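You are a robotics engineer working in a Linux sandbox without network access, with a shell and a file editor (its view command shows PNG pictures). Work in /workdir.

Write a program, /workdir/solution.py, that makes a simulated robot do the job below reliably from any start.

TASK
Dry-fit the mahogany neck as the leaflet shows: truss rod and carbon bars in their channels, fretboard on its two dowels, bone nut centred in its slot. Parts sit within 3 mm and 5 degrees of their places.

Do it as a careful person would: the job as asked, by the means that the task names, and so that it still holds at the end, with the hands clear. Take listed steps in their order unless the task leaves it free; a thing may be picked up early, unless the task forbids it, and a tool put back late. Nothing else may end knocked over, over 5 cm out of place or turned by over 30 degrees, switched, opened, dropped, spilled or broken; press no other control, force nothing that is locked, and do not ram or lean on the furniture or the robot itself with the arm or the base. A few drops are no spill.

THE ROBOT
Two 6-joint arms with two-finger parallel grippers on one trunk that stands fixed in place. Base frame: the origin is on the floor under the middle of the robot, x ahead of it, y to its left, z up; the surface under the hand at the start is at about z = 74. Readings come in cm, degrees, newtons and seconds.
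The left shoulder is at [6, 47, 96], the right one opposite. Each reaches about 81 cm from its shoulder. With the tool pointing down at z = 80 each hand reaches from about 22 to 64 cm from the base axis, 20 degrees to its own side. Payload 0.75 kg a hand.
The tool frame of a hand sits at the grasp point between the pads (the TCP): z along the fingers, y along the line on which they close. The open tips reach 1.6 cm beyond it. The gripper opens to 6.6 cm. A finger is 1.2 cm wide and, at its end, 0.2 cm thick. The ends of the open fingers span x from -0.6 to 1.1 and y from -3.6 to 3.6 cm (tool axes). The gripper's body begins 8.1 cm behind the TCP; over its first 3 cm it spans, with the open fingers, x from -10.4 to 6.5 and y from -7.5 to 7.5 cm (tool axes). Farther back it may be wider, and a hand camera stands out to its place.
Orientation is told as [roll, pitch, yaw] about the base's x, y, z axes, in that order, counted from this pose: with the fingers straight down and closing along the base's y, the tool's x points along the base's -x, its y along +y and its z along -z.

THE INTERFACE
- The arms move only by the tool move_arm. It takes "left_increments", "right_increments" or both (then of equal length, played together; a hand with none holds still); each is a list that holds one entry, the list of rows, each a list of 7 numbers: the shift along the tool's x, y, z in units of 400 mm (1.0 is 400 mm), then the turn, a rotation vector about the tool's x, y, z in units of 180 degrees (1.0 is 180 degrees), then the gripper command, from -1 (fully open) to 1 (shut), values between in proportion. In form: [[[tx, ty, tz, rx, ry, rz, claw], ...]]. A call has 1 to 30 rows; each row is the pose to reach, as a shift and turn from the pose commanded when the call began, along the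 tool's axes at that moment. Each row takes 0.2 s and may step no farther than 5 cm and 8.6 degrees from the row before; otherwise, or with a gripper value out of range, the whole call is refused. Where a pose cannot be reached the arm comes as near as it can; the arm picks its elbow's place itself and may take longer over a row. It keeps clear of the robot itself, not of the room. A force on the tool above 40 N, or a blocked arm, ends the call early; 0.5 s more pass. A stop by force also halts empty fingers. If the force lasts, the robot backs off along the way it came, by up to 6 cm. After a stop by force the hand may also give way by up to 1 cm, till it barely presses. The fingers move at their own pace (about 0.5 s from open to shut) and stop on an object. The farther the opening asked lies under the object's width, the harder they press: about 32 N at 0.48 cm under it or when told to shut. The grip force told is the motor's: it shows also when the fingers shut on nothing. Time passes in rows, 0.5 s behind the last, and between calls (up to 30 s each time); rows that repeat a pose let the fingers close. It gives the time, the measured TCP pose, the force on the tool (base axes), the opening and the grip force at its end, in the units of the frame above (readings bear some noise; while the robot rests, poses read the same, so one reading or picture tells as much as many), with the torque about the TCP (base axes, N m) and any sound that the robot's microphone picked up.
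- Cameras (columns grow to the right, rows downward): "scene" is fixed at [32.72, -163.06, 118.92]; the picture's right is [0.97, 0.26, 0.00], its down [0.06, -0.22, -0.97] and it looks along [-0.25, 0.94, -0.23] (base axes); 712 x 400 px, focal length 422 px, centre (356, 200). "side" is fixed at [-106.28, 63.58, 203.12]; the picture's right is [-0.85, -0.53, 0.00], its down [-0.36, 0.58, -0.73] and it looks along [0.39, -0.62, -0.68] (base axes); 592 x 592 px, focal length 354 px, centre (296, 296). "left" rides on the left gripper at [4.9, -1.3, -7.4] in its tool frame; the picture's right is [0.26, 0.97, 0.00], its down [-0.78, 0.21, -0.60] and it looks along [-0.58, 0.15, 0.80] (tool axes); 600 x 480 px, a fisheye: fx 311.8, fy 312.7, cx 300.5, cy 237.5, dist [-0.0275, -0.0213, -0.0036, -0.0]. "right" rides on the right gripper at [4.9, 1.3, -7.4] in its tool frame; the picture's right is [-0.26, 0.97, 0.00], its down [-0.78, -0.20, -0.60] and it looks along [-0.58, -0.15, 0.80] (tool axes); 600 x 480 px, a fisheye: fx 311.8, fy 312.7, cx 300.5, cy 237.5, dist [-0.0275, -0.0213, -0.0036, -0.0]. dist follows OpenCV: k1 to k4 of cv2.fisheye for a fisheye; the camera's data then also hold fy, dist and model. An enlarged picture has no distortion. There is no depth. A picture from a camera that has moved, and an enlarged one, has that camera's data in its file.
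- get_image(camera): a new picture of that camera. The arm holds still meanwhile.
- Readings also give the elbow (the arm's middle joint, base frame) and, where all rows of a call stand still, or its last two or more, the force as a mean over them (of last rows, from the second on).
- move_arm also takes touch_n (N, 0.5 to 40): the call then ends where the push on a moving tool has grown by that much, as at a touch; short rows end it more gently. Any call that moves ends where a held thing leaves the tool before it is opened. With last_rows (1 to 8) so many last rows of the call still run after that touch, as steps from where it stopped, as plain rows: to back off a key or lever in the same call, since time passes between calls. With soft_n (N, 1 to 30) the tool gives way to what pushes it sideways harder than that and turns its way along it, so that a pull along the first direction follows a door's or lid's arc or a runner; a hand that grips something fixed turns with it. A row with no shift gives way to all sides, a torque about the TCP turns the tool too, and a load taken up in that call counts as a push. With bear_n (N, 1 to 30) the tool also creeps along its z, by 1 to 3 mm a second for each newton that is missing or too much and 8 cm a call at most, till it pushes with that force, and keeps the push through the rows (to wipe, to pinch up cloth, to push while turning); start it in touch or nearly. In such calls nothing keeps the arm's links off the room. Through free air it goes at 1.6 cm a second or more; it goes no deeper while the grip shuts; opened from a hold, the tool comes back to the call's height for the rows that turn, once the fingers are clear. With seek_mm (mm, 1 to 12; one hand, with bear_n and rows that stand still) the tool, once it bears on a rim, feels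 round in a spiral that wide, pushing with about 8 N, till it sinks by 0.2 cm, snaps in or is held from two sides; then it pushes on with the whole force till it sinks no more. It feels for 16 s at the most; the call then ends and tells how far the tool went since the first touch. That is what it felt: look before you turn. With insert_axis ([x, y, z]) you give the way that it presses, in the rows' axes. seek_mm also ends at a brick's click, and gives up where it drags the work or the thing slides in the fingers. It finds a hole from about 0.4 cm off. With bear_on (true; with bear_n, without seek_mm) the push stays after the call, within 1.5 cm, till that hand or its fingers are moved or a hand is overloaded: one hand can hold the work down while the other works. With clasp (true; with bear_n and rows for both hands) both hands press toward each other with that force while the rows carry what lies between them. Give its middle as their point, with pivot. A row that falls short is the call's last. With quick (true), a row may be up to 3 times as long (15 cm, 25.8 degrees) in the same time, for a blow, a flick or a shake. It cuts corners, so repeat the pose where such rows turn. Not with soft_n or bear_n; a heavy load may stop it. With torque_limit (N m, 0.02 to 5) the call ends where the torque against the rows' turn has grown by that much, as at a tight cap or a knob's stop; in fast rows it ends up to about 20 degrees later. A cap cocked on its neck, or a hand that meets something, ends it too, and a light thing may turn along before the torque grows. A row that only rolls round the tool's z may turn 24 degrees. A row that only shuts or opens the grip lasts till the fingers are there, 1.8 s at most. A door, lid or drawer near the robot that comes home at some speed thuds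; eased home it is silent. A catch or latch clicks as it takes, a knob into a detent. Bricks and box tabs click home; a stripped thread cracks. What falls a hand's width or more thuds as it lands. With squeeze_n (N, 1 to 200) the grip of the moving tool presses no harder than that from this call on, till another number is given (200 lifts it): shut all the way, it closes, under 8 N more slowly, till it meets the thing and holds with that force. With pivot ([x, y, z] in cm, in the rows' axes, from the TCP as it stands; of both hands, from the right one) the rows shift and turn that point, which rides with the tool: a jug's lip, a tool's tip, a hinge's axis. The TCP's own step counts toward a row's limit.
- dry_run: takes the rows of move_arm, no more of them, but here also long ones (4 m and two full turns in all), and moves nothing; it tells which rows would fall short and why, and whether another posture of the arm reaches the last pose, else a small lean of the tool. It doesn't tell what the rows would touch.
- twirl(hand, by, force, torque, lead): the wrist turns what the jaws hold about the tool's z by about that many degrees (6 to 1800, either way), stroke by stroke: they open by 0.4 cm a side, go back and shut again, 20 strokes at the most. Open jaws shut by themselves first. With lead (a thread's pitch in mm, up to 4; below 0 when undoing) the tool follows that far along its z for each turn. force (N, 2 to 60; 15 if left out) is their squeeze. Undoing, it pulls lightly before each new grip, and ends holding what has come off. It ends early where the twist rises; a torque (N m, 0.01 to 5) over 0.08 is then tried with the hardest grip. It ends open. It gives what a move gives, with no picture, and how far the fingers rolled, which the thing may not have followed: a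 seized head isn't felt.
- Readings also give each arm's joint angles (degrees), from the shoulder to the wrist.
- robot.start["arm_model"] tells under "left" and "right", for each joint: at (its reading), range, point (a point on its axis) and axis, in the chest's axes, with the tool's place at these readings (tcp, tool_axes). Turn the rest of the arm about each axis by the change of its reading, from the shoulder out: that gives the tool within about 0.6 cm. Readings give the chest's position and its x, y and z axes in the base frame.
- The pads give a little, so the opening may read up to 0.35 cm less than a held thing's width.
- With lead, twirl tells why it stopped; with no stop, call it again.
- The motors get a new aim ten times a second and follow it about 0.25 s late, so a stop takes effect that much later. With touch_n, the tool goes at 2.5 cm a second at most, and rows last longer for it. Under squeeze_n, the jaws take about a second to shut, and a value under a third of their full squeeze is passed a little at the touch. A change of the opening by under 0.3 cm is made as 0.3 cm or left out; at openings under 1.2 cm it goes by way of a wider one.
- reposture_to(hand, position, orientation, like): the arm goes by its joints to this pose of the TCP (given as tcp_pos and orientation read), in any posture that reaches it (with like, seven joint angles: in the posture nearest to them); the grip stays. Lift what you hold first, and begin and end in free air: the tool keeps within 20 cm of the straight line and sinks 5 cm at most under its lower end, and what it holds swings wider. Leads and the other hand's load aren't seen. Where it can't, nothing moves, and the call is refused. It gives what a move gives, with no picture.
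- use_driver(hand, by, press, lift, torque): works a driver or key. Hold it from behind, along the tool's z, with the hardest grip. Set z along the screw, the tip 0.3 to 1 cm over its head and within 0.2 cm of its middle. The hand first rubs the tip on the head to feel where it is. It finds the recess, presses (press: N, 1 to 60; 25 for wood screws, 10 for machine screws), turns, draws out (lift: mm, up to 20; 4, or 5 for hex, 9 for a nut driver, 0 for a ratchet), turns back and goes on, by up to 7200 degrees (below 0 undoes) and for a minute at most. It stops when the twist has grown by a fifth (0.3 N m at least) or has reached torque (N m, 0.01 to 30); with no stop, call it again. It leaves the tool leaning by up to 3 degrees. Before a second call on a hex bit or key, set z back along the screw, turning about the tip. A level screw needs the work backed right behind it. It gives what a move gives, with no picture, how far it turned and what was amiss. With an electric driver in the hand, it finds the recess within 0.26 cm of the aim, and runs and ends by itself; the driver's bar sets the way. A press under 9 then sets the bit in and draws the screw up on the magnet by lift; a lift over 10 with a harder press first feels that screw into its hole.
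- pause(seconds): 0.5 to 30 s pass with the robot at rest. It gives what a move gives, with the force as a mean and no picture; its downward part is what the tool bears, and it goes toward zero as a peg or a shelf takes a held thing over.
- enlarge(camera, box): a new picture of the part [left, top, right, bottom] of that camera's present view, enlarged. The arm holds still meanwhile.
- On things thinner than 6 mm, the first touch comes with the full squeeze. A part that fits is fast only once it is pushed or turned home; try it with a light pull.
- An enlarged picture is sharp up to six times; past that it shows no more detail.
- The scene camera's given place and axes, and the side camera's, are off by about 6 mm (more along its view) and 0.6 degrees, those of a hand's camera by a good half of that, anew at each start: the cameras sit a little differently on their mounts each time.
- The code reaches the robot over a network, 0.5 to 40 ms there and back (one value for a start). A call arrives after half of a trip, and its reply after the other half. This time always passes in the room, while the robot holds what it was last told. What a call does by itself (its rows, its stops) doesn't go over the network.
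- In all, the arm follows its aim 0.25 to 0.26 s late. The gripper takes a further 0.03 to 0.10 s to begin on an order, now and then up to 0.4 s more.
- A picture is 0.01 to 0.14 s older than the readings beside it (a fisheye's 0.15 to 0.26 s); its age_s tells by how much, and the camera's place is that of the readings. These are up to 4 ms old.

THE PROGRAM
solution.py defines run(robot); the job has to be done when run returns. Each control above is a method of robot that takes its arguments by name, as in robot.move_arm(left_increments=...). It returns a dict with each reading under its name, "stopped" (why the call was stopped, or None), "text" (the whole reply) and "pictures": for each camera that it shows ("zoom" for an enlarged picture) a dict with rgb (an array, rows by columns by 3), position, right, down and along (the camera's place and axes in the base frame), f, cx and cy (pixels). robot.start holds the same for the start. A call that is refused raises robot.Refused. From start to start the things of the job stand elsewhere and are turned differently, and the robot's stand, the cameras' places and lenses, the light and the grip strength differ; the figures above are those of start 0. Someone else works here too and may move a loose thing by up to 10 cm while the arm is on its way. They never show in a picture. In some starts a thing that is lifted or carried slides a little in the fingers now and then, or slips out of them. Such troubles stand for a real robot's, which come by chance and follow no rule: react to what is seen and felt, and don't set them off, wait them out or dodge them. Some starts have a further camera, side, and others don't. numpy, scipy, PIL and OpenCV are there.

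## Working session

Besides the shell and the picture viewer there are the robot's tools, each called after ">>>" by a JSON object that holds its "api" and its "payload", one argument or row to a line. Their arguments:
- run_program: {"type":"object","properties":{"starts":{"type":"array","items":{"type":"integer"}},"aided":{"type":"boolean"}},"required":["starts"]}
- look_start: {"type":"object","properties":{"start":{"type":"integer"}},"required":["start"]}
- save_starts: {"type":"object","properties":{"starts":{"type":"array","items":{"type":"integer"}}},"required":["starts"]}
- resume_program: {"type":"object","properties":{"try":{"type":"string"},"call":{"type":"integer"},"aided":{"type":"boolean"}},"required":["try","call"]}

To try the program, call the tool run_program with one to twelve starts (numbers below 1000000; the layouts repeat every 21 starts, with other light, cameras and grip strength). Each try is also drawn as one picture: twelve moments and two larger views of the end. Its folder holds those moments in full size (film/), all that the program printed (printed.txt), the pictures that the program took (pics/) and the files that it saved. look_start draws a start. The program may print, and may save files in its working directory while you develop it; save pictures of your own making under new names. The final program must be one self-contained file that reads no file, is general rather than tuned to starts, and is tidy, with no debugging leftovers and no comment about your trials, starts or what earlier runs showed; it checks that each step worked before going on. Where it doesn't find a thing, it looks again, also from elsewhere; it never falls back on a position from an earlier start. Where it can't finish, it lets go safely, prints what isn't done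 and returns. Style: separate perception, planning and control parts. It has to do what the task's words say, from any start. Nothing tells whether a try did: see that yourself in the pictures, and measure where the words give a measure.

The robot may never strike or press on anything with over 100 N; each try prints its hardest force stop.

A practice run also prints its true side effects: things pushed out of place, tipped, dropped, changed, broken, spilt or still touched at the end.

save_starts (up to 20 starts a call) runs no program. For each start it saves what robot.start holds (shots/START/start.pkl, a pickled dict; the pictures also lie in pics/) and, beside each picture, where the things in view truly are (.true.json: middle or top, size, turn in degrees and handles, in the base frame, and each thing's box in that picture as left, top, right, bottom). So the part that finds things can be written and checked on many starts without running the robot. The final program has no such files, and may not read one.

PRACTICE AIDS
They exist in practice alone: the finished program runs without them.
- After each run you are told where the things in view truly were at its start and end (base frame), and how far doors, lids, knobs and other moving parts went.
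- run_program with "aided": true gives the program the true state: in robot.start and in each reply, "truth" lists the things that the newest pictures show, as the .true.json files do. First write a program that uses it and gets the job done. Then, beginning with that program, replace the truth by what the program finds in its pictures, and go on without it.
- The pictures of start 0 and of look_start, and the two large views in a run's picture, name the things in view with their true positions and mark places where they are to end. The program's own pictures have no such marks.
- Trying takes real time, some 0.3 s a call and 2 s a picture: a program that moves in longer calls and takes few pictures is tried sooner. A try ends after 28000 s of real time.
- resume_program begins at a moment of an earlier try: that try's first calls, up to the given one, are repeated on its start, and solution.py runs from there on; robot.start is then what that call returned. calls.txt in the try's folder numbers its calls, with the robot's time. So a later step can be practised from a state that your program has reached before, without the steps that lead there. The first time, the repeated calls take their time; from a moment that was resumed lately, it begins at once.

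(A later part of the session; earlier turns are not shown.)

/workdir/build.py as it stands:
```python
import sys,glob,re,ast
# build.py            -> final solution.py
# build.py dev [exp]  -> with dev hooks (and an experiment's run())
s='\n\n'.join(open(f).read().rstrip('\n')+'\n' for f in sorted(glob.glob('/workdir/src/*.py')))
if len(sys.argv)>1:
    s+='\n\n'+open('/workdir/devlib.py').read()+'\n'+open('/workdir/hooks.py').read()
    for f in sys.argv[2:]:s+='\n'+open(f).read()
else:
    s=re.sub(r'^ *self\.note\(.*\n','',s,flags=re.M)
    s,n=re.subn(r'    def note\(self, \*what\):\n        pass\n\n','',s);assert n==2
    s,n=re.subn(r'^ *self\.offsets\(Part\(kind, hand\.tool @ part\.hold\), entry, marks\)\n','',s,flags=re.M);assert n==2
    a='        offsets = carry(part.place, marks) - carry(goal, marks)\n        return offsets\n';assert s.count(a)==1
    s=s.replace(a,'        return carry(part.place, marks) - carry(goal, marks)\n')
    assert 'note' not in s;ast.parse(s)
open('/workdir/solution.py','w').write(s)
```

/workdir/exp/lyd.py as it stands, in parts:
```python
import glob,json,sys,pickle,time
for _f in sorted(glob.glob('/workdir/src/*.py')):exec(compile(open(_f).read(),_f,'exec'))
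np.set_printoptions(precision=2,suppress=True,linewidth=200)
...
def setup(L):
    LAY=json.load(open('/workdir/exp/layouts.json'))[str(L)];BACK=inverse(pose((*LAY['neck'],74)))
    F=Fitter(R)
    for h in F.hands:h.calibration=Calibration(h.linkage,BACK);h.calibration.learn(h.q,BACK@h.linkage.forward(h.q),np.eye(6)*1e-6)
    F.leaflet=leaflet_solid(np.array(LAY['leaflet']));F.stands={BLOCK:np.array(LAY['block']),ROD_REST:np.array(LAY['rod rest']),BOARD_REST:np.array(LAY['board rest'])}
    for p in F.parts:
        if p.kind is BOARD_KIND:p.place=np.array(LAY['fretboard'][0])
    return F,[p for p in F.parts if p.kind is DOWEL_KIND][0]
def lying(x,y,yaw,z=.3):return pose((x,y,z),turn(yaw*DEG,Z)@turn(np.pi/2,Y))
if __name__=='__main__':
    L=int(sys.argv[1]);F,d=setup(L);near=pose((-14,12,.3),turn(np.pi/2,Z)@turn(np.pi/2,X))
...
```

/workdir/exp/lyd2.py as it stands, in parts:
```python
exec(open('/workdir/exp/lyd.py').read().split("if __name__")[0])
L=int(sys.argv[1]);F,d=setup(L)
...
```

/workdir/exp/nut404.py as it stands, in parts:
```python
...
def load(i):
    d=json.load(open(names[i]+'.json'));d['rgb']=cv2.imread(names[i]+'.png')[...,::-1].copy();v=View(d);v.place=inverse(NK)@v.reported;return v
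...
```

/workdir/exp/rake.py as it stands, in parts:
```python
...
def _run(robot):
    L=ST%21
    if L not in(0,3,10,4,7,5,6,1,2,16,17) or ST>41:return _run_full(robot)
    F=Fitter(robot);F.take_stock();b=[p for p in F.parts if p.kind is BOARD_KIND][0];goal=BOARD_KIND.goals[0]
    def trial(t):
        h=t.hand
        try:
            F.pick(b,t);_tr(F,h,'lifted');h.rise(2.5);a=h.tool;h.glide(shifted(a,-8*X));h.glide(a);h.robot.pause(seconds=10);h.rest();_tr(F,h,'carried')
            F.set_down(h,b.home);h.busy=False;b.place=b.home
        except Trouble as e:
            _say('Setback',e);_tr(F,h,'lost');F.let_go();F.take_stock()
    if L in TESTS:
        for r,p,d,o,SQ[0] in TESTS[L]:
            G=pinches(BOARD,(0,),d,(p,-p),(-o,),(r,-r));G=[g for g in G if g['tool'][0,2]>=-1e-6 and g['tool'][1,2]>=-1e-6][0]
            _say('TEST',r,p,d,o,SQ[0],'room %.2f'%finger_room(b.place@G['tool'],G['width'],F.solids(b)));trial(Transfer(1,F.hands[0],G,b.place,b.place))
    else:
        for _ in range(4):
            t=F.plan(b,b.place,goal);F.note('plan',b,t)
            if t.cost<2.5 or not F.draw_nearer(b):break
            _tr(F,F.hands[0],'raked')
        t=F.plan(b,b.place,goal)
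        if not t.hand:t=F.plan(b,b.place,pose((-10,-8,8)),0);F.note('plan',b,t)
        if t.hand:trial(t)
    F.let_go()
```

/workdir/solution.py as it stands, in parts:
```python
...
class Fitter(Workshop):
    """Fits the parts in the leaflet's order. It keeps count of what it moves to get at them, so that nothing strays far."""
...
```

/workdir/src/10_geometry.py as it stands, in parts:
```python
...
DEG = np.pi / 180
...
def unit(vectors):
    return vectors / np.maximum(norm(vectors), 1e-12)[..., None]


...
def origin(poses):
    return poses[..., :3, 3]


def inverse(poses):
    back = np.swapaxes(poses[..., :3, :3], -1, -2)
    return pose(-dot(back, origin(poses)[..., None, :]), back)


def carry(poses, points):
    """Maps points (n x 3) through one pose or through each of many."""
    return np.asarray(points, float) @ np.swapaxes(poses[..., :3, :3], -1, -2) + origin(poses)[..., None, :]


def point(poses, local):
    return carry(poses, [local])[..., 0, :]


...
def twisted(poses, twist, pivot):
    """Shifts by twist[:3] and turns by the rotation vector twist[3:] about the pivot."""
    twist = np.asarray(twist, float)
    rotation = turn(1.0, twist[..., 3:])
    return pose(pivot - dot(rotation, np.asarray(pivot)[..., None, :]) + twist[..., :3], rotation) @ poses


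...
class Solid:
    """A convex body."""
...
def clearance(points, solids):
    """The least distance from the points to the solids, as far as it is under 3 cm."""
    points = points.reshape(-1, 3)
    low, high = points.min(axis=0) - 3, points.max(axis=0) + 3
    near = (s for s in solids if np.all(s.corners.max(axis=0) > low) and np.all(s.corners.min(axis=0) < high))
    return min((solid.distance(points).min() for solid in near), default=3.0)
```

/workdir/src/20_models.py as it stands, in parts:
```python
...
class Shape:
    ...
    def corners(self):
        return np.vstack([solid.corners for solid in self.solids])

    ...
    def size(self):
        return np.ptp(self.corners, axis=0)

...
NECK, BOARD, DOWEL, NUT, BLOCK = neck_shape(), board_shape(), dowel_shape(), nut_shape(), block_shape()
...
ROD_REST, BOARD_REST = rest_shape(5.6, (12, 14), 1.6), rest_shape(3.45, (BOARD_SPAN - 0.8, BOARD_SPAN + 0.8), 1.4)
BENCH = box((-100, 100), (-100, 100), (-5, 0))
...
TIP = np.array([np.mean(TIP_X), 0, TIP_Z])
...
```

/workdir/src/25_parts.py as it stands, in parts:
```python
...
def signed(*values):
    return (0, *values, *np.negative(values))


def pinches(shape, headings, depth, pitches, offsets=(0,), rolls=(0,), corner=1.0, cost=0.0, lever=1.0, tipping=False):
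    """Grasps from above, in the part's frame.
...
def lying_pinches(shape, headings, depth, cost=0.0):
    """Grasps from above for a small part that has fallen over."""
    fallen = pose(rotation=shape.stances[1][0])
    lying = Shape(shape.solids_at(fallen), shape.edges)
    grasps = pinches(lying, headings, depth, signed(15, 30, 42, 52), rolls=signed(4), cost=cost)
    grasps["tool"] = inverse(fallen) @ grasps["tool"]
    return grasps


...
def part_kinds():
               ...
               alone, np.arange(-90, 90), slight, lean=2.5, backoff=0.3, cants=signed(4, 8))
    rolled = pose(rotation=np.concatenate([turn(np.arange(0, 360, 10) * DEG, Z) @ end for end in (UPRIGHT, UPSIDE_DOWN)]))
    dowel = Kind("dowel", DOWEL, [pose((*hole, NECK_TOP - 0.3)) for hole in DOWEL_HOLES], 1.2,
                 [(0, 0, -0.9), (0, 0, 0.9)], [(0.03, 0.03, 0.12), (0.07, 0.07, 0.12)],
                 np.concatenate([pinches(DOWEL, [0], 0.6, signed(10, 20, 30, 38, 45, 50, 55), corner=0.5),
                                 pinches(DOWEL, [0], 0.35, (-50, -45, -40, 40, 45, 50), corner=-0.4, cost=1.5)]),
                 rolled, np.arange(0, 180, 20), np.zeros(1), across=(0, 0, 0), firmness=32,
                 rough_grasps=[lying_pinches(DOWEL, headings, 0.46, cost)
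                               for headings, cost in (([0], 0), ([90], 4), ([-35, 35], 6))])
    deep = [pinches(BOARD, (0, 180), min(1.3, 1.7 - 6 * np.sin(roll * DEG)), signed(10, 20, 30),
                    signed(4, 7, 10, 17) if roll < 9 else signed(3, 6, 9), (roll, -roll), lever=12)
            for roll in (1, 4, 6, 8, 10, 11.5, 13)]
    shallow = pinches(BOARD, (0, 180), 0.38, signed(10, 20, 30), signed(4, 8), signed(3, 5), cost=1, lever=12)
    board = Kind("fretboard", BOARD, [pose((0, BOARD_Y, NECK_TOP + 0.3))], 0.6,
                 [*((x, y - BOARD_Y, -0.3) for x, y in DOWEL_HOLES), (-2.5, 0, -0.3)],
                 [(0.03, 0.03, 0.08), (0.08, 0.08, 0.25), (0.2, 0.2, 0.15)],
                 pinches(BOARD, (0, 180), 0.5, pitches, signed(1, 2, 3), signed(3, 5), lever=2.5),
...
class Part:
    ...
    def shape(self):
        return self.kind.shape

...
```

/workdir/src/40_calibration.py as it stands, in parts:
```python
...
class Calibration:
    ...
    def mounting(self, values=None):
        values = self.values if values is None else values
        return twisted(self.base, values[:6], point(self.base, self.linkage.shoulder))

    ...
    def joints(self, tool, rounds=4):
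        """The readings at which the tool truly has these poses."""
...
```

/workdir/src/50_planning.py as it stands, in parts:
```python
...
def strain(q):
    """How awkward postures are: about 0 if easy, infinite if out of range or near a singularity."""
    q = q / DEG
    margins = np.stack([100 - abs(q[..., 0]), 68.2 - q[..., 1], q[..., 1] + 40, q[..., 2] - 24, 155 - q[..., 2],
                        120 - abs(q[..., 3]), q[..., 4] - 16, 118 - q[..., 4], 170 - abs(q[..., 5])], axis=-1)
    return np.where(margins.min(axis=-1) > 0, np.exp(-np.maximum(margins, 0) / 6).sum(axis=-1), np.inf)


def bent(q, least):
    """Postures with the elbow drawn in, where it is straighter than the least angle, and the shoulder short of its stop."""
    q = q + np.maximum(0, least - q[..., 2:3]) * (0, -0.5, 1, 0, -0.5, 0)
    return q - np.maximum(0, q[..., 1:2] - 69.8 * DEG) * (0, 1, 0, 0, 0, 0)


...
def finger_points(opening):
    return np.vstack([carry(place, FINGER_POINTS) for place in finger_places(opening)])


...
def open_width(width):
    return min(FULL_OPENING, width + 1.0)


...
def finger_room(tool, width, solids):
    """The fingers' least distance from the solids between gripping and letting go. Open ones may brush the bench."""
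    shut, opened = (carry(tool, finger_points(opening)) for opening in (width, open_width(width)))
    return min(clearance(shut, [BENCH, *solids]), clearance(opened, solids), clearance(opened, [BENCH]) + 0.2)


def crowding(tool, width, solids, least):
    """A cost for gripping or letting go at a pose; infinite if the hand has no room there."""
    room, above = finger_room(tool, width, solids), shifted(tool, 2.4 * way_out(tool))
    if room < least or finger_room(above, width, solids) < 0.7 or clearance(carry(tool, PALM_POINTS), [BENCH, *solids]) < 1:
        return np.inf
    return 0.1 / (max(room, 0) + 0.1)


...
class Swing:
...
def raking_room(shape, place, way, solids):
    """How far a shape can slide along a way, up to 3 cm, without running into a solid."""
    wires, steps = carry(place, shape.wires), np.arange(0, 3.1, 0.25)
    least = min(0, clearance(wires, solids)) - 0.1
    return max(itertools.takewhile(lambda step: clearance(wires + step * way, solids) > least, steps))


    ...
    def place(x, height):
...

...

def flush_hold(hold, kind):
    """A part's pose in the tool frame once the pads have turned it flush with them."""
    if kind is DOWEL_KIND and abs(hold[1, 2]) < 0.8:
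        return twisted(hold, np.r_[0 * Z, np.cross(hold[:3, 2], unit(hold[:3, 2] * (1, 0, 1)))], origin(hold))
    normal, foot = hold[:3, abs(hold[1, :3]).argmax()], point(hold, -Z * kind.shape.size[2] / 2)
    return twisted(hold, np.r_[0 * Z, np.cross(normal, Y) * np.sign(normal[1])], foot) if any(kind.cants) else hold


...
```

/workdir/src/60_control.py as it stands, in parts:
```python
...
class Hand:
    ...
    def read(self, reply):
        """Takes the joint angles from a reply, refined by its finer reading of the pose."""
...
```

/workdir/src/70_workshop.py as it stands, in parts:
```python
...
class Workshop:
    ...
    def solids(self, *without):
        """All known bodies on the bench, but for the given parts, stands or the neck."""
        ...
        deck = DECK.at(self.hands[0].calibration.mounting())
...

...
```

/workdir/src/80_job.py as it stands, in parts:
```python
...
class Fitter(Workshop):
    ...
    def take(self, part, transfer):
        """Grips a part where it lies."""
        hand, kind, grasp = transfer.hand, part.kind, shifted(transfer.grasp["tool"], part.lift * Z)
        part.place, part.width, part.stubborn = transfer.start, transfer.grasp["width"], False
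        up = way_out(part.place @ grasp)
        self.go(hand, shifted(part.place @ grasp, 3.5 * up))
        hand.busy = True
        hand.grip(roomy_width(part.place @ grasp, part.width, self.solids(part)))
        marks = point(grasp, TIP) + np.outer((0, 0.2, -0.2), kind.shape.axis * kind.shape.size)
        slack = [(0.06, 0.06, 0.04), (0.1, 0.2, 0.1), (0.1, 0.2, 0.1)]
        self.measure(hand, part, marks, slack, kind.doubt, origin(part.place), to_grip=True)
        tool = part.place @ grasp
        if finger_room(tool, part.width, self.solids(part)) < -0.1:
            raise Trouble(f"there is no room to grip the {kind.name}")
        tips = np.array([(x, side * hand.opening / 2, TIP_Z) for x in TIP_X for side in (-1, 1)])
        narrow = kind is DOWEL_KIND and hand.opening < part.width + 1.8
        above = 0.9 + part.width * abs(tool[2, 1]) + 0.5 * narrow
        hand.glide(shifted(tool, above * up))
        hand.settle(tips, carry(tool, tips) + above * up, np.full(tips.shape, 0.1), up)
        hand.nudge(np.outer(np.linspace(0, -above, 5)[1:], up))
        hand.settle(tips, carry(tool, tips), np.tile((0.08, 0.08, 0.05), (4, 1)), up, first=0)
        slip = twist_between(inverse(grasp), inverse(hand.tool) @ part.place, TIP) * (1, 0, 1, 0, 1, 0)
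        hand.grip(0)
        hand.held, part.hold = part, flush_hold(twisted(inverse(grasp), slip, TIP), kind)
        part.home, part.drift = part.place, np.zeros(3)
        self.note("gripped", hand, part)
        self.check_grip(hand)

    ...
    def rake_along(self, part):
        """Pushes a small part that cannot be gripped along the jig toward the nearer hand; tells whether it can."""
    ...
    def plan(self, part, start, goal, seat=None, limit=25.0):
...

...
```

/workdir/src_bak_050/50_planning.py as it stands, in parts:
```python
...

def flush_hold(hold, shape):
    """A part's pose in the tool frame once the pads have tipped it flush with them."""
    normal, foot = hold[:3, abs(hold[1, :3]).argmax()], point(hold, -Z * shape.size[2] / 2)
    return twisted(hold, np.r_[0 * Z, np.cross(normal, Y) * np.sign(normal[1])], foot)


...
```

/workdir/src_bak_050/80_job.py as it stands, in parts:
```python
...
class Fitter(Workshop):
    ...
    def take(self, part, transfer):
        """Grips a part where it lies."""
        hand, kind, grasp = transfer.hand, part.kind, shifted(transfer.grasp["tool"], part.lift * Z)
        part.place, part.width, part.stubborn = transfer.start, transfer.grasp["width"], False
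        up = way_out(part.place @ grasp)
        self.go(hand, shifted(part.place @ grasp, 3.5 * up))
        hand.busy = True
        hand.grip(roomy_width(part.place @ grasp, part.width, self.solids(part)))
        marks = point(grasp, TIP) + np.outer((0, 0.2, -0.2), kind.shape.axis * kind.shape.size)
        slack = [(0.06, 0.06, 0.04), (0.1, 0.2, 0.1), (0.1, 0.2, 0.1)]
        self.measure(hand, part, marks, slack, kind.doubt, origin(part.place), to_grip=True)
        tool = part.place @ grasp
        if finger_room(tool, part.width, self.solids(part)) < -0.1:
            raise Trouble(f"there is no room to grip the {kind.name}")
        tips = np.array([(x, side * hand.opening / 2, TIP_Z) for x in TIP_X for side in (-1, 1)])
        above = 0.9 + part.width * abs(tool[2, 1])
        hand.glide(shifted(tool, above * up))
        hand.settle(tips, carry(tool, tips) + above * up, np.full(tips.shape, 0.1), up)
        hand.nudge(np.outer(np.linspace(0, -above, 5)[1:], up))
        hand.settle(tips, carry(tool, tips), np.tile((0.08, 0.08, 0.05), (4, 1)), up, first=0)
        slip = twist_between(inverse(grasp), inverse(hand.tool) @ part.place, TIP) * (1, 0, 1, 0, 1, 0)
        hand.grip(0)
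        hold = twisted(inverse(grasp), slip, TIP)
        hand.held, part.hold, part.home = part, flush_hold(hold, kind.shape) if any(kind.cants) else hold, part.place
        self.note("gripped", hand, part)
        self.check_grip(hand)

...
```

View /workdir/runs/052_start407/film.png

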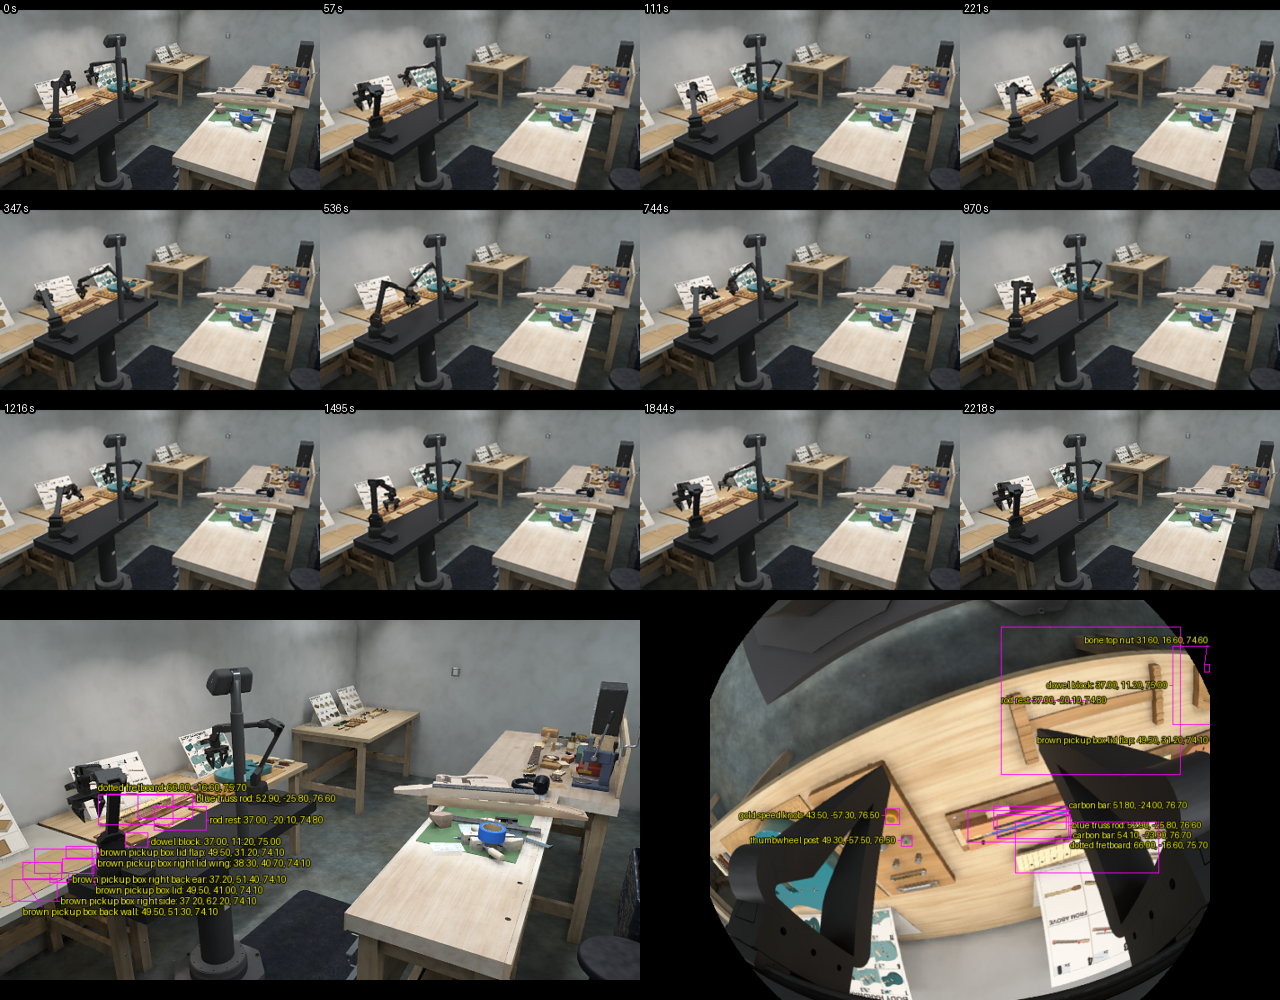

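```bash
cd /workdir && export OPENBLAS_NUM_THREADS=1 && ls runs/052_start407/dbg | tr '\n' ' ' | cut -c1-600; cat > exp/d407.py <<'EOF'
exec(open('/workdir/exp/lyd.py').read().split("if __name__")[0])
F,d=setup(8)
S=pickle.load(open(sorted(glob.glob('/workdir/runs/052_start407/dbg/state_*.pkl'))[0],'rb'))
for h,e in zip(F.hands,S['hands']):vars(h.calibration).update(e.pop('cal'));vars(h).update(e)
for p,(a,b) in zip(F.parts,S['parts']):p.place,p.goal=a,b
F.leaflet=Solid(S['leaflet']);F.stands={s:p for s,p in zip((BLOCK,ROD_REST,BOARD_REST),S['stands']) if p is not None}
d=[p for p in F.parts if p.kind is DOWEL_KIND and p.place is not None][0]
if __name__=='__main__':
    print(d.place, 'axis yaw',np.arctan2(d.place[1,2],d.place[0,2])/DEG)
    LAY=json.load(open('/workdir/exp/layouts.json'))['8'];print('layout dowels',[origin(np.array(p)) for p in LAY['dowel']],[np.array(p)[2,2] for p in LAY['dowel']])
    for h in F.hands:
        print(h.side,'shoulder',point(h.calibration.mounting(),h.linkage.shoulder),(h.calibration.values[6:12]/DEG))
        for nm,g in zip('n e o'.split(),DOWEL_KIND.rough_grasps):
            tools=(d.place@DOWEL_KIND.symmetries)@g['tool'][:,None];tools=tools.reshape(-1,4,4);W=np.repeat(g['width'],len(DOWEL_KIND.symmetries))
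            k=tools[:,2,2]<-.52;q=h.calibration.joints(tools[k],rounds=1);s=strain(q);o=np.argsort(s)[:4]
            print(' ',nm,k.sum(),np.isfinite(s).sum())
            for i in o:
                if np.isfinite(s[i]):print('     ',s[i].round(1),(q[i]/DEG).round(),tools[k][i][:3,2],'room %.2f'%finger_room(tools[k][i],W[k][i],F.solids(d)),crowding(tools[k][i],W[k][i],F.solids(d),.06))
EOF
python3 exp/d407.py
```

```text
030.pkl 035.pkl 040.pkl 044.pkl 048.pkl 074.pkl 079.pkl 084.pkl 088.pkl 092.pkl 118.pkl 123.pkl 128.pkl 132.pkl 136.pkl 162.pkl 167.pkl 172.pkl 176.pkl 180.pkl 206.pkl 211.pkl 216.pkl 220.pkl 247.pkl 252.pkl 257.pkl 261.pkl 265.pkl state_168.pkl state_321.pkl state_475.pkl state_627.pkl state_771.pkl state_923.pkl survey1.pkl survey2.pkl survey3.pkl survey4.pkl survey5.pkl survey6.pkl 
[[ 1.    0.01  0.04  7.34]
 [ 0.04  0.01 -1.   11.94]
 [-0.01  1.    0.01  0.3 ]
 [ 0.    0.    0.    1.  ]] axis yaw -87.91091046444501
layout dowels [array([ 5.9, 11.2,  0.9]), array([-8.2, 16.6,  0.9])] [np.float64(1.0), np.float64(1.0)]
right shoulder [-46.96 -31.86  22.38] [ 0.35 -0.44 -0.13  1.15 -0.56  4.54]
  n 524 46
      0.7 [36. 63. 54. 21. 25. 94.] [ 0.41  0.5  -0.76] room -0.27 inf
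      0.7 [ 37.  64.  52.  19.  26. -84.] [ 0.41  0.5  -0.76] room -0.29 inf
      0.7 [  33.   64.   56.   56.   27. -121.] [ 0.34  0.67 -0.66] room -0.30 inf
      0.7 [32. 64. 57. 57. 27. 57.] [ 0.34  0.67 -0.66] room -0.34 inf
  e 630 5
      1.0 [ 48.  68.  52. -72.  36.  91.] [ 0.81  0.09 -0.58] room -0.99 inf
      1.0 [ 48.  68.  49. -60.  37.  79.] [ 0.76  0.09 -0.65] room -0.92 inf
      1.0 [ 49.  68.  53. -73.  36.  91.] [ 0.81  0.09 -0.58] room -1.06 inf
      1.0 [ 48.  68.  49. -60.  38.  78.] [ 0.76  0.08 -0.65] room -1.07 inf
  o 1152 94
      0.6 [  39.   63.   52.    2.   27. -107.] [ 0.46  0.42 -0.79] room -0.84 inf
      0.6 [38. 63. 53.  3. 26. 72.] [ 0.46  0.42 -0.79] room -0.78 inf
      0.6 [ 35.  64.  52.  29.  29. 130.] [ 0.36  0.55 -0.75] room -0.20 inf
      0.6 [  34.   65.   51.   34.   31. -141.] [ 0.32  0.58 -0.75] room -0.55 inf
left shoulder [-47.05  62.47  22.46] [ 0.16  0.23 -0.29 -0.02  0.44  1.95]
  n 524 0
  e 630 0
  o 1152 0
```

```bash
cd /workdir && export OPENBLAS_NUM_THREADS=1 && cat exp/skip.py; cat > exp/d407b.py <<'EOF'
exec(open('/workdir/exp/d407.py').read().split("if __name__=='__main__':\n    print(d.place")[0])
print('stands',{k.size.round(1).tolist().__repr__():origin(v).round(1) for k,v in F.stands.items()})
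print('rake room',raking_room(DOWEL,d.place,-Y,F.solids(d)))
sol=F.solids(d);h=F.hands[0]
def blockers(tool,w):
    o=[]
    for op in(w,open_width(w)):
        P=carry(tool,finger_points(op));c=[clearance(P,[s]) for s in sol];i=int(np.argmin(c));o.append('%.2f@%s b%.2f'%(c[i],sol[i].corners.mean(0).round(1),clearance(P,[BENCH])))
    return o
for hd in(0,20,35,50,65,90):
    g=lying_pinches(DOWEL,[-hd,hd],.46)
    tools=((d.place@DOWEL_KIND.symmetries)@g['tool'][:,None]).reshape(-1,4,4);W=np.repeat(g['width'],len(DOWEL_KIND.symmetries))
    k=tools[:,2,2]<-.52;tools,W=tools[k],W[k];q=h.calibration.joints(tools,rounds=1);s=strain(q);ok=np.where(np.isfinite(s))[0]
    R=np.array([finger_room(tools[i],W[i],sol) for i in ok]);print(hd,len(ok),'w',W[0].round(2))
    for j in np.argsort(-R)[:2]:
        i=ok[j];print('   room %.2f strain %.1f'%(R[j],s[i]),tools[i][:3,2],tools[i][:3,1],blockers(tools[i],W[i]),crowding(tools[i],W[i],sol,-1))
EOF
python3 exp/d407b.py; sed -n 1,140p src/20_models.py | grep -n -A12 "^NECK\|^JIG\|^BOARD_REST\|^BENCH\|def neck" | head -90
```

```text
KINDS_ALL=KINDS
_fg=Fitter.free_goals
Fitter.free_goals=lambda s,k:[] if k in(ROD_KIND,BAR_KIND) else _fg(s,k)
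Fitter.PATIENCE=2
stands {'[9.0, 9.0, 2.0]': array([-16. ,  26.7,   1. ]), '[11.2, 28.0, 1.6]': array([-16. ,  -4.7,  -0. ]), '[6.9, 29.6, 1.4]': array([13.1, -1.2,  0. ])}
rake room 3.0
0 92 w 0.61
   room -0.02 strain 1.0 [ 0.22  0.67 -0.71] [0.94 0.04 0.34] ['0.24@[0.  0.  0.4] b0.00', '-0.02@[0.  0.  0.4] b-0.17'] inf
   room -0.02 strain 1.0 [ 0.22  0.67 -0.71] [0.94 0.04 0.34] ['0.24@[0.  0.  0.4] b0.00', '-0.02@[0.  0.  0.4] b-0.17'] inf
20 84 w 0.65
   room -0.01 strain 1.0 [ 0.25  0.61 -0.75] [ 0.95 -0.31  0.07] ['0.18@[3.  9.9 1.5] b0.09', '-0.01@[3.  9.9 1.5] b0.06'] inf
   room -0.05 strain 1.0 [ 0.35  0.45 -0.82] [-0.92  0.3  -0.23] ['0.30@[3.  9.9 1.5] b0.02', '-0.05@[ 0.  -7.8  2. ] b-0.10'] inf
35 94 w 0.75
   room 0.13 strain 0.7 [ 0.36  0.55 -0.75] [-0.84  0.54 -0.  ] ['0.13@[ 0.  -7.8  2. ] b0.15', '0.13@[ 0.  -7.8  2. ] b0.15'] inf
   room 0.09 strain 0.8 [ 0.32  0.58 -0.75] [-0.84  0.54  0.07] ['0.29@[ 0.  -7.8  2. ] b0.09', '0.31@[3.  9.9 1.5] b0.05'] inf
50 92 w 0.95
   room 0.09 strain 1.5 [ 0.39  0.39 -0.83] [ 0.67 -0.74 -0.04] ['0.34@[3.  9.9 1.5] b0.09', '0.23@[3.  9.9 1.5] b0.08'] inf
   room 0.08 strain 1.3 [ 0.35  0.43 -0.83] [ 0.66 -0.74 -0.11] ['0.44@[3.  9.9 1.5] b0.08', '0.34@[3.  9.9 1.5] b0.03'] inf
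65 102 w 1.44
   room 0.09 strain 1.5 [ 0.45  0.29 -0.84] [ 0.45 -0.89 -0.06] ['0.50@[0.  0.  0.4] b0.09', '0.44@[0.  0.  0.4] b0.06'] 0.5153028606079163
   room 0.05 strain 1.1 [ 0.46  0.3  -0.84] [-0.45  0.89  0.07] ['0.59@[0.  0.  0.4] b0.05', '0.50@[0.  0.  0.4] b0.01'] inf
90 10 w 1.8
   room -0.92 strain 1.0 [ 0.76  0.09 -0.65] [-0.09  1.    0.03] ['-0.91@[ 0.  -7.8  2. ] b-0.26', '-0.92@[ 0.  -7.8  2. ] b-0.27'] inf
   room -0.92 strain 1.0 [ 0.76  0.09 -0.65] [-0.09  1.    0.03] ['-0.91@[ 0.  -7.8  2. ] b-0.26', '-0.92@[ 0.  -7.8  2. ] b-0.27'] inf
108:NECK_TOP, HEAD_TOP, JIG_TOP, CLAMP_TOP = 3.1, 2.34, 0.89, 2.03
109-HEEL, NUT_SLOT = -32.05, (14.96, 15.59)
110:NECK_OUTLINE = ((2.9, HEEL), (2.15, 16.35))
111-HEAD_OUTLINE = ((2.2, 16.35), (2.34, 17.14), (3.715, 19.88), (3.15, 30.3), (1.5, 32.05))
112-ROD_CHANNEL_END, POCKET_END = 11.02, -28.76
113-BAR_CHANNEL_X, BAR_CHANNEL_Y = 1.15, (-26.65, 9.52)
114-DOWEL_HOLES = ((1.25, -29.21), (1.25, 13.15))
115-TUNER_HOLES = tuple(itertools.product((-2.01, 2.01), (21.375, 25.2, 29.03)))
116-CLAMPS = (((2.835, 4.275), (-27.08, -23.06)), ((2.28, 3.735), (7.92, 11.93)), ((-4.275, -2.835), (-27.08, -23.06)),
117-          ((-3.735, -2.28), (7.92, 11.93)), ((-2.19, 2.19), (-33.41, HEEL)), ((-1.5, 1.5), (32.07, 33.8)))
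118:BENCH_X, BENCH_Y = (-23.5, 40.0), (-39.0, 36.0)
119-
120-
121:def neck_shape():
122-    jig = box((-5, 5), (-34.04, 34.04), (0, JIG_TOP))
123-    solids = [jig, slab(NECK_OUTLINE, (JIG_TOP, NECK_TOP)), slab(HEAD_OUTLINE[1:], (JIG_TOP, HEAD_TOP))]
124-    solids += [box(xs, ys, (JIG_TOP, CLAMP_TOP)) for xs, ys in CLAMPS]
125-    rim = NECK_TOP - 0.02
126-    half = [line((*NECK_OUTLINE[0], rim), (*NECK_OUTLINE[1], rim), -X, LIGHT),
127-            line((0.525, HEEL, rim), (0.525, POCKET_END, rim), X, LIGHT),
128-            line((0.335, POCKET_END, rim), (0.335, ROD_CHANNEL_END, rim), X, LIGHT),
129-            line((0.525, HEEL, rim), (2.9, HEEL, rim), Y, ANY),
130-            rectangle((BAR_CHANNEL_X - 0.295, BAR_CHANNEL_X + 0.295), BAR_CHANNEL_Y, rim, DARK)]
131-    half += [line((*a, HEAD_TOP), (*b, HEAD_TOP), -X, LIGHT) for a, b in zip(HEAD_OUTLINE[1:3], HEAD_OUTLINE[2:4])]
132-    edges = [mirrored(np.concatenate(half)), silhouette(jig, DARK),
133-             line((-0.335, ROD_CHANNEL_END, rim), (0.335, ROD_CHANNEL_END, rim), Y, LIGHT)]
```

```bash
cd /workdir && export OPENBLAS_NUM_THREADS=1 && cat > /tmp/e6.py <<'EOF'
def sub(p,a,b):
    p='/workdir/src/'+p;s=open(p).read();assert s.count(a)==1,(p,a,s.count(a));open(p,'w').write(s.replace(a,b))
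sub('25_parts.py','''    grasps = pinches(lying, headings, depth, signed(15, 30, 42, 52), rolls=signed(4), cost=cost)
''','''    grasps = pinches(lying, headings, depth, signed(15, 30, 42, 52), rolls=signed(4), cost=cost)
    grasps["width"] = np.ptp(lying.corners @ unit(grasps["tool"][:, :3, 1] * (1, 1, 0)).T, axis=0)
''')
sub('25_parts.py','([-35, 35], 6))])','([-65, -35, 35, 65], 6))])')
sub('50_planning.py','''def flush_hold(hold, kind):
    """A part's pose in the tool frame once the pads have turned it flush with them."""
    if kind is DOWEL_KIND and abs(hold[1, 2]) < 0.8:
        return twisted(hold, np.r_[0 * Z, np.cross(hold[:3, 2], unit(hold[:3, 2] * (1, 0, 1)))], origin(hold))
    normal, foot = hold[:3, abs(hold[1, :3]).argmax()], point(hold, -Z * kind.shape.size[2] / 2)
    return twisted(hold, np.r_[0 * Z, np.cross(normal, Y) * np.sign(normal[1])], foot) if any(kind.cants) else hold
''','''def flush_hold(hold, shape):
    """A part's pose in the tool frame once the pads have tipped it flush with them."""
    normal, foot = hold[:3, abs(hold[1, :3]).argmax()], point(hold, -Z * shape.size[2] / 2)
    return twisted(hold, np.r_[0 * Z, np.cross(normal, Y) * np.sign(normal[1])], foot)
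''')
sub('80_job.py','''        hand.held, part.hold = part, flush_hold(twisted(inverse(grasp), slip, TIP), kind)
''','''        hold = twisted(inverse(grasp), slip, TIP)
        hand.held, part.hold = part, flush_hold(hold, kind.shape) if any(kind.cants) else hold
''')
EOF
python3 /tmp/e6.py; cat > exp/lyd3.py <<'EOF'
exec(open('/workdir/exp/lyd.py').read().split("if __name__")[0])
L=int(sys.argv[1]);F,d=setup(L)
print([np.unique(g['width'].round(2)) for g in (*DOWEL_KIND.rough_grasps,*NUT_KIND.rough_grasps)])
class Done(Exception):pass
def stroke(hand,tool,way,dist,solids):raise Done('R')
F.stroke=stroke
for y in(-29,-10,4,12,20):
    out=[];t0=time.time()
    for x,z in((-7,.3),(-4,1.19),(4,1.19),(6.2,.3),(7.4,.3),(9,.3)):
        row=''
        for yaw in range(0,180,30):
            d.place=lying(x,y,yaw,z)
            if clearance(carry(d.place,DOWEL.wires),F.solids(d))<-.05:row+=' ';continue
            t=F.plan(d,d.place,d.place,seat=0,limit=50)
            if t.hand:row+='E' if 4<=t.grasp['cost']<6 else 'O' if t.grasp['cost']>=6 else 'n';continue
            try:row+='.' if not F.rake_along(d) else '?'
            except Done as e:row+=str(e)
        out.append(row)
    print('%3d'%y,'|'.join(out),'%.0fs'%(time.time()-t0),flush=True)
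EOF
for p in "8 3" "2 1"; do set -- $p; (timeout 280 python3 exp/lyd3.py $1 > /tmp/l$1.txt 2>&1 & timeout 280 python3 exp/lyd3.py $2 > /tmp/l$2.txt 2>&1; wait; paste /tmp/l$1.txt /tmp/l$2.txt); done; python3 exp/d407b.py | head -3; python3 - <<'EOF'
import json,numpy as np
L=json.load(open('/workdir/exp/layouts.json'))
for k in range(21):print(k,L[str(k)]['neck'],[np.array(p)[:3,3].round(1).tolist() for p in L[str(k)]['dowel']])
EOF
```

```text
[array([0.61]), array([1.8]), array([1.45, 1.82]), array([1.2, 4.3])]	[array([0.61]), array([1.8]), array([1.45, 1.82]), array([1.2, 4.3])]
-29 nnnnnn|Rn...n|nR...R|nnnnnn|nnnnnn|nnnnnn 28s	-29 nnnnnn|Rn....|nn.E.R|nnnnnn|nnnnnn|nnnnnn 33s
-10 nnnnnn|nOnEnn|nOOEOO|nnnnnn|nnnnnn|nOOEOR 15s	-10 nnnnnn|nOnEnn|nOOEnO|nnnnnn|nnnnnn|RRREOR 21s
  4 nnnnnn|nnnEnn|nOOEOO|nnOEOO|nnnnEn|nnnEEO 13s	  4 nnnnnn|nOnEnn|nOEEnO|nnnnEn|OOEEn |       15s
 12 nnnnnn|  EE  |   .. |.n....|...OE.|...... 11s	 12 nnnnnn|  EE  |   O. |nnnEEn|nnnnnn|RRRRRR 13s
 20 nnnnnn|   E  |   .  |n....n|.OEOnn|n.E... 9s	 20 nnnnnn|   E  |   .  |nnRRRn|nnnnnn|OnnOnn 11s
[array([0.61]), array([1.8]), array([1.45, 1.82]), array([1.2, 4.3])]	[array([0.61]), array([1.8]), array([1.45, 1.82]), array([1.2, 4.3])]
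-29 nnnnnn|Rn...n|n.....|......|......|...... 55s	-29 nnnnnn|nOOE.n|n.....|nnnnEn|nnnnnn|nnnnnn 26s
-10 nnnnnn|nOnEnn|nOOEOO|nOOEOR|......|       16s	-10 nnnnnn|nOnEnn|......|nnREOR|.n....|...... 16s
  4 nnnnnn|nnnEOn|......|..  ..|..   .|       10s	  4       |nnnEnn|RROEOR|nOOEOn|nOEnnn|...... 14s
 12 nnnnnn|  EO  |   .. |......|......|...... 5s	 12 nnnnnn|  EE  |   OE |nnEEnn|nnnnnn|nRREOR 12s
 20 nnnnnn|   .  |   .  |......|......|...... 5s	 20 nnnnnn|   E  |   E  |nnEnnn|nnnnnn|nnOEOn 8s
stands {'[9.0, 9.0, 2.0]': array([-16. ,  26.7,   1. ]), '[11.2, 28.0, 1.6]': array([-16. ,  -4.7,  -0. ]), '[6.9, 29.6, 1.4]': array([13.1, -1.2,  0. ])}
rake room 3.0
0 92 w 0.61
0 [53.0, -15.4] [[-19.5, 15.2, 0.9], [-20.6, 17.8, 0.9]]
1 [53.0, 4.6] [[-21.7, 22.3, 0.9], [-23.2, 1.2, 0.9]]
2 [58.0, -15.4] [[-8.2, 26.4, 0.9], [-12.1, 21.4, 0.9]]
3 [48.0, -20.4] [[5.9, 18.7, 0.9], [-6.6, 22.6, 0.9]]
4 [58.0, -10.4] [[-22.5, 12.1, 0.9], [-13.9, 14.6, 0.9]]
5 [58.0, -15.4] [[-21.0, 33.4, 0.9], [-5.4, 21.1, 0.9]]
6 [53.0, 4.6] [[-7.6, 15.4, 0.9], [-20.1, 14.8, 0.9]]
7 [63.0, -15.4] [[-15.4, 17.9, 0.9], [-14.8, -6.3, 0.9]]
8 [53.0, -15.4] [[5.9, 11.2, 0.9], [-8.2, 16.6, 0.9]]
9 [53.0, -15.4] [[-20.5, 29.9, 0.9], [-19.5, 26.0, 0.9]]
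10 [48.0, -15.4] [[-12.0, 31.8, 0.9], [-6.2, 7.5, 0.9]]
11 [48.0, -20.4] [[-11.8, 34.7, 0.9], [-9.7, 20.8, 0.9]]
12 [48.0, -15.4] [[-9.6, 18.5, 0.9], [-11.6, -1.5, 0.9]]
13 [43.0, -5.4] [[-8.6, 16.0, 0.9], [-6.9, -0.9, 0.9]]
14 [48.0, -15.4] [[-13.3, 32.6, 0.9], [-18.8, 17.9, 0.9]]
15 [53.0, -20.4] [[-9.0, 30.5, 0.9], [-22.6, 16.4, 0.9]]
16 [58.0, -20.4] [[-22.3, 18.5, 0.9], [-22.1, 21.6, 0.9]]
17 [58.0, -15.4] [[-9.2, 34.4, 0.9], [-7.0, 6.7, 0.9]]
18 [53.0, -15.4] [[-7.6, 27.3, 0.9], [-23.0, 23.2, 0.9]]
19 [53.0, -10.4] [[-7.9, -5.0, 0.9], [-22.0, 1.0, 0.9]]
20 [48.0, -20.4] [[-7.5, 31.1, 0.9], [-21.8, 26.3, 0.9]]
```

```bash
cd /workdir && cat resume.txt && cat exp/drops.py | head -60 && cat >> exp/fresh.py <<'EOF'
        if n==2 and st=='407':p=self.parts[3];p.place=p.goal=DOWEL_KIND.goals[0]
EOF
python3 - <<'EOF'
p='/workdir/exp/fresh.py';L=open(p).read().rstrip('\n').split('\n');last=L.pop();w=L.pop();assert 'Workshop.__init__=init' in w
L+=[last,w,'Fitter.PATIENCE=4','_fg=Fitter.free_goals','Fitter.free_goals=lambda s,k:[] if k in(BOARD_KIND,NUT_KIND) and open("/workdir/resume.txt").read().split()[1]=="2" else _fg(s,k)']
open(p,'w').write('\n'.join(L)+'\n')
EOF
cat exp/fresh.py; python3 build.py dev exp/fresh.py && python3 -c "import ast;ast.parse(open('solution.py').read())"
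```

```text
407 2
# dev: let go of the rod / board on the way, to practise the recovery
_ST=int(os.getcwd().split('start')[-1])
_PLAN=json_plan=eval(open('/workdir/exp/drops.txt').read()).get(_ST,([],[]))
_Q={ROD_KIND:list(_PLAN[0]),BOARD_KIND:list(_PLAN[1])};_CNT=[0]
_send0=Hand.send
def _send(self,commands,claws=None,**limit):
    p=self.held
    if not p:
        if not self.partner.held:_CNT[0]=0
        return _send0(self,commands,claws,**limit)
    _CNT[0]+=1;q=_Q.get(p.kind)
    if q and claws is None and not limit and q[0][0]==_CNT[0]:
        _,share=q.pop(0);C=np.array(commands)
        if _CNT[0]==2:
            c=origin(C@p.hold)[:,:2];d=norm(c-c[0]);k=max(0,int(np.argmax(d>=share*d[-1]))-1)
        else:k=int(share*len(C))
        C=np.concatenate([C,[C[-1]]*4])[:k+4];o=float(np.clip(1-2*(p.width+.8)/FULL_OPENING,-1,1))
        _send0(self,list(C),[1.]*k+[o]*4);_say('DROP',p.kind.name,_CNT[0],share,'tip',_l(point(self.tool,TIP)))
        _send0(self,list(shifted(self.command,np.outer([.5,1,1.5,2],Z))),[o]*4);self.grip(0);self.stopped=True
        _CNT[0]=1000
        raise Trouble('the held thing left the tool (injected)')
    return _send0(self,commands,claws,**limit)
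Hand.send=_send
_seat0=Fitter.seat
def _seat(self,hand,goal):
    q=_Q.get(hand.held.kind)
    if q and q[0][0]=='short':goal=shifted(goal,-q.pop(0)[1]*Y)
    if q and q[0][0]=='side':
        _,x,roll=q.pop(0);R=self.stands[ROD_REST]
        place=R@pose((x,0,ROD_REST.size[2]+0.55),UPRIGHT if R[1,1]>0 else HALF_TURN)@pose(rotation=turn(roll*DEG,Y))
        _say('DROP side',x,roll);self.set_down(hand,place);raise Trouble('laid on its side (injected)')
    return _seat0(self,hand,goal)
Fitter.seat=_seat
Fitter.PATIENCE=5
# dev: resume a final-build run with parked hands. resume.txt: "START NKINDS_DONE"
def _resume(text):
    st,n=text.split();n=int(n)
    def init(self,robot):
        now=robot.start;robot.start=pickle.load(open(f'/workdir/shots/{st}/start.pkl','rb'));_init(self,robot)
        r=robot.pause(seconds=.5)
        for h in self.hands:
            h.read(r);h.command=h.linkage.forward(h.q);_say('resume',h.side,(h.q/DEG).round(),(home_posture(h)/DEG).round(),h.opening)
        for h in self.hands:h.start_afresh(home_posture(h))
        for k in KINDS[:n]:
            for p,g in zip([p for p in self.parts if p.kind is k],k.goals):p.place=p.goal=g
        if n==2 and st=='407':p=self.parts[3];p.place=p.goal=DOWEL_KIND.goals[0]
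    Workshop.__init__=init
Fitter.PATIENCE=4
_fg=Fitter.free_goals
Fitter.free_goals=lambda s,k:[] if k in(BOARD_KIND,NUT_KIND) and open("/workdir/resume.txt").read().split()[1]=="2" else _fg(s,k)
```

>>> {"api": "resume_program", "payload": {
  "try": "050_start407",
  "call": 580
}}

```text
start 407: the program ran to its end; ended at 1983 s after 666 calls; force stops 0; side effects: none; picture: runs/053_start407/film.png
truly, at the start (base frame, cm): blue truss rod middle [41.3, -20.0, 75.8], turned -89.0 degrees; carbon bar middle [32.9, -20.1, 75.7], turned -89.0 degrees; carbon bar middle [37.1, -20.0, 75.7], turned -89.0 degrees; dotted fretboard middle [66.0, -16.6, 75.7], turned -92.0 degrees; black dowel middle [44.8, 1.2, 74.9], turned -15.0 degrees; bone top nut middle [31.6, 16.6, 74.6], turned -66.0 degrees; dowel block middle [37.0, 11.2, 75.0], turned -101.0 degrees; rod rest middle [37.1, -20.0, 74.8], turned -89.0 degrees; mahogany neck middle [53.0, -15.4, 76.0], turned -90.0 degrees; gold speed knob middle [37.7, -57.3, 76.5], turned 90.0 degrees; gold speed knob middle [43.5, -57.3, 76.5], turned 90.0 degrees; brown pickup box lid flap middle [49.5, 31.2, 74.1], turned to 0.0 degrees (shut 90.0, open 0.0); tailpiece stud middle [54.5, -57.5, 76.3], turned 90.0 degrees; fretboard rest middle [66.0, -16.6, 74.7], turned -92.0 degrees; cream switch tip middle [43.5, -62.5, 77.0], turned 90.0 degrees; gold speed knob middle [37.7, -62.5, 76.5], turned 90.0 degrees
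truly, at the end (base frame, cm): blue truss rod middle [53.0, -25.9, 76.6], turned -90.0 degrees; carbon bar middle [51.8, -24.2, 76.7], turned -90.0 degrees; carbon bar middle [54.1, -24.0, 76.7], turned -90.0 degrees; dotted fretboard middle [66.0, -16.6, 75.7], turned -92.0 degrees; black dowel middle [62.8, -1.2, 74.3], turned 173.0 degrees; brown pickup box right lid wing middle [38.3, 40.7, 74.1], turned to 0.0 degrees (shut 90.0, open 0.0); brown pickup box right back ear middle [37.2, 51.4, 74.1], turned to 0.0 degrees (shut 90.0, open 0.0); gold speed knob middle [37.7, -57.3, 76.5], turned 90.0 degrees; rod rest middle [37.0, -20.1, 74.8], turned -89.0 degrees; gold speed knob middle [43.5, -57.3, 76.5], turned 90.0 degrees; gold speed knob middle [37.7, -62.5, 76.5], turned 90.0 degrees; brown pickup box lid middle [49.5, 41.0, 74.1], turned to 0.0 degrees (shut 90.0, open 0.0); brown pickup box right side middle [37.2, 62.2, 74.1], turned to 0.0 degrees (shut 90.0, open 0.0); brown pickup box lid flap middle [49.5, 31.2, 74.1], turned to 0.0 degrees (shut 90.0, open 0.0); brown pickup box back wall middle [49.5, 51.3, 74.1], turned to -0.0 degrees (shut 90.0, open 0.0); cream switch tip middle [43.5, -62.5, 77.0], turned 90.0 degrees
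truly, parts that move: brown pickup box lid flap turns from 90 (shut) to 0 (open) degrees: 0 at the start, 0 to 0 on the way, 0 at the end; brown pickup box right lid wing turns from 90 (shut) to 0 (open) degrees: 0 at the start, 0 to 0 on the way, 0 at the end; brown pickup box right back ear turns from 90 (shut) to 0 (open) degrees: 0 at the start, 0 to 0 on the way, 0 at the end; brown pickup box lid turns from 90 (shut) to 0 (open) degrees: 0 at the start, 0 to 0 on the way, 0 at the end; brown pickup box right side turns from 90 (shut) to 0 (open) degrees: 0 at the start, 0 to 0 on the way, 0 at the end; brown pickup box back wall turns from 90 (shut) to 0 (open) degrees: -0 at the start, -0 to -0 on the way, -0 at the end; brown pickup box left lid wing turns from 90 (shut) to 0 (open) degrees: 0 at the start, 0 to 0 on the way, 0 at the end; brown pickup box left back ear turns from 90 (shut) to 0 (open) degrees: 0 at the start, 0 to 0 on the way, 0 at the end
```

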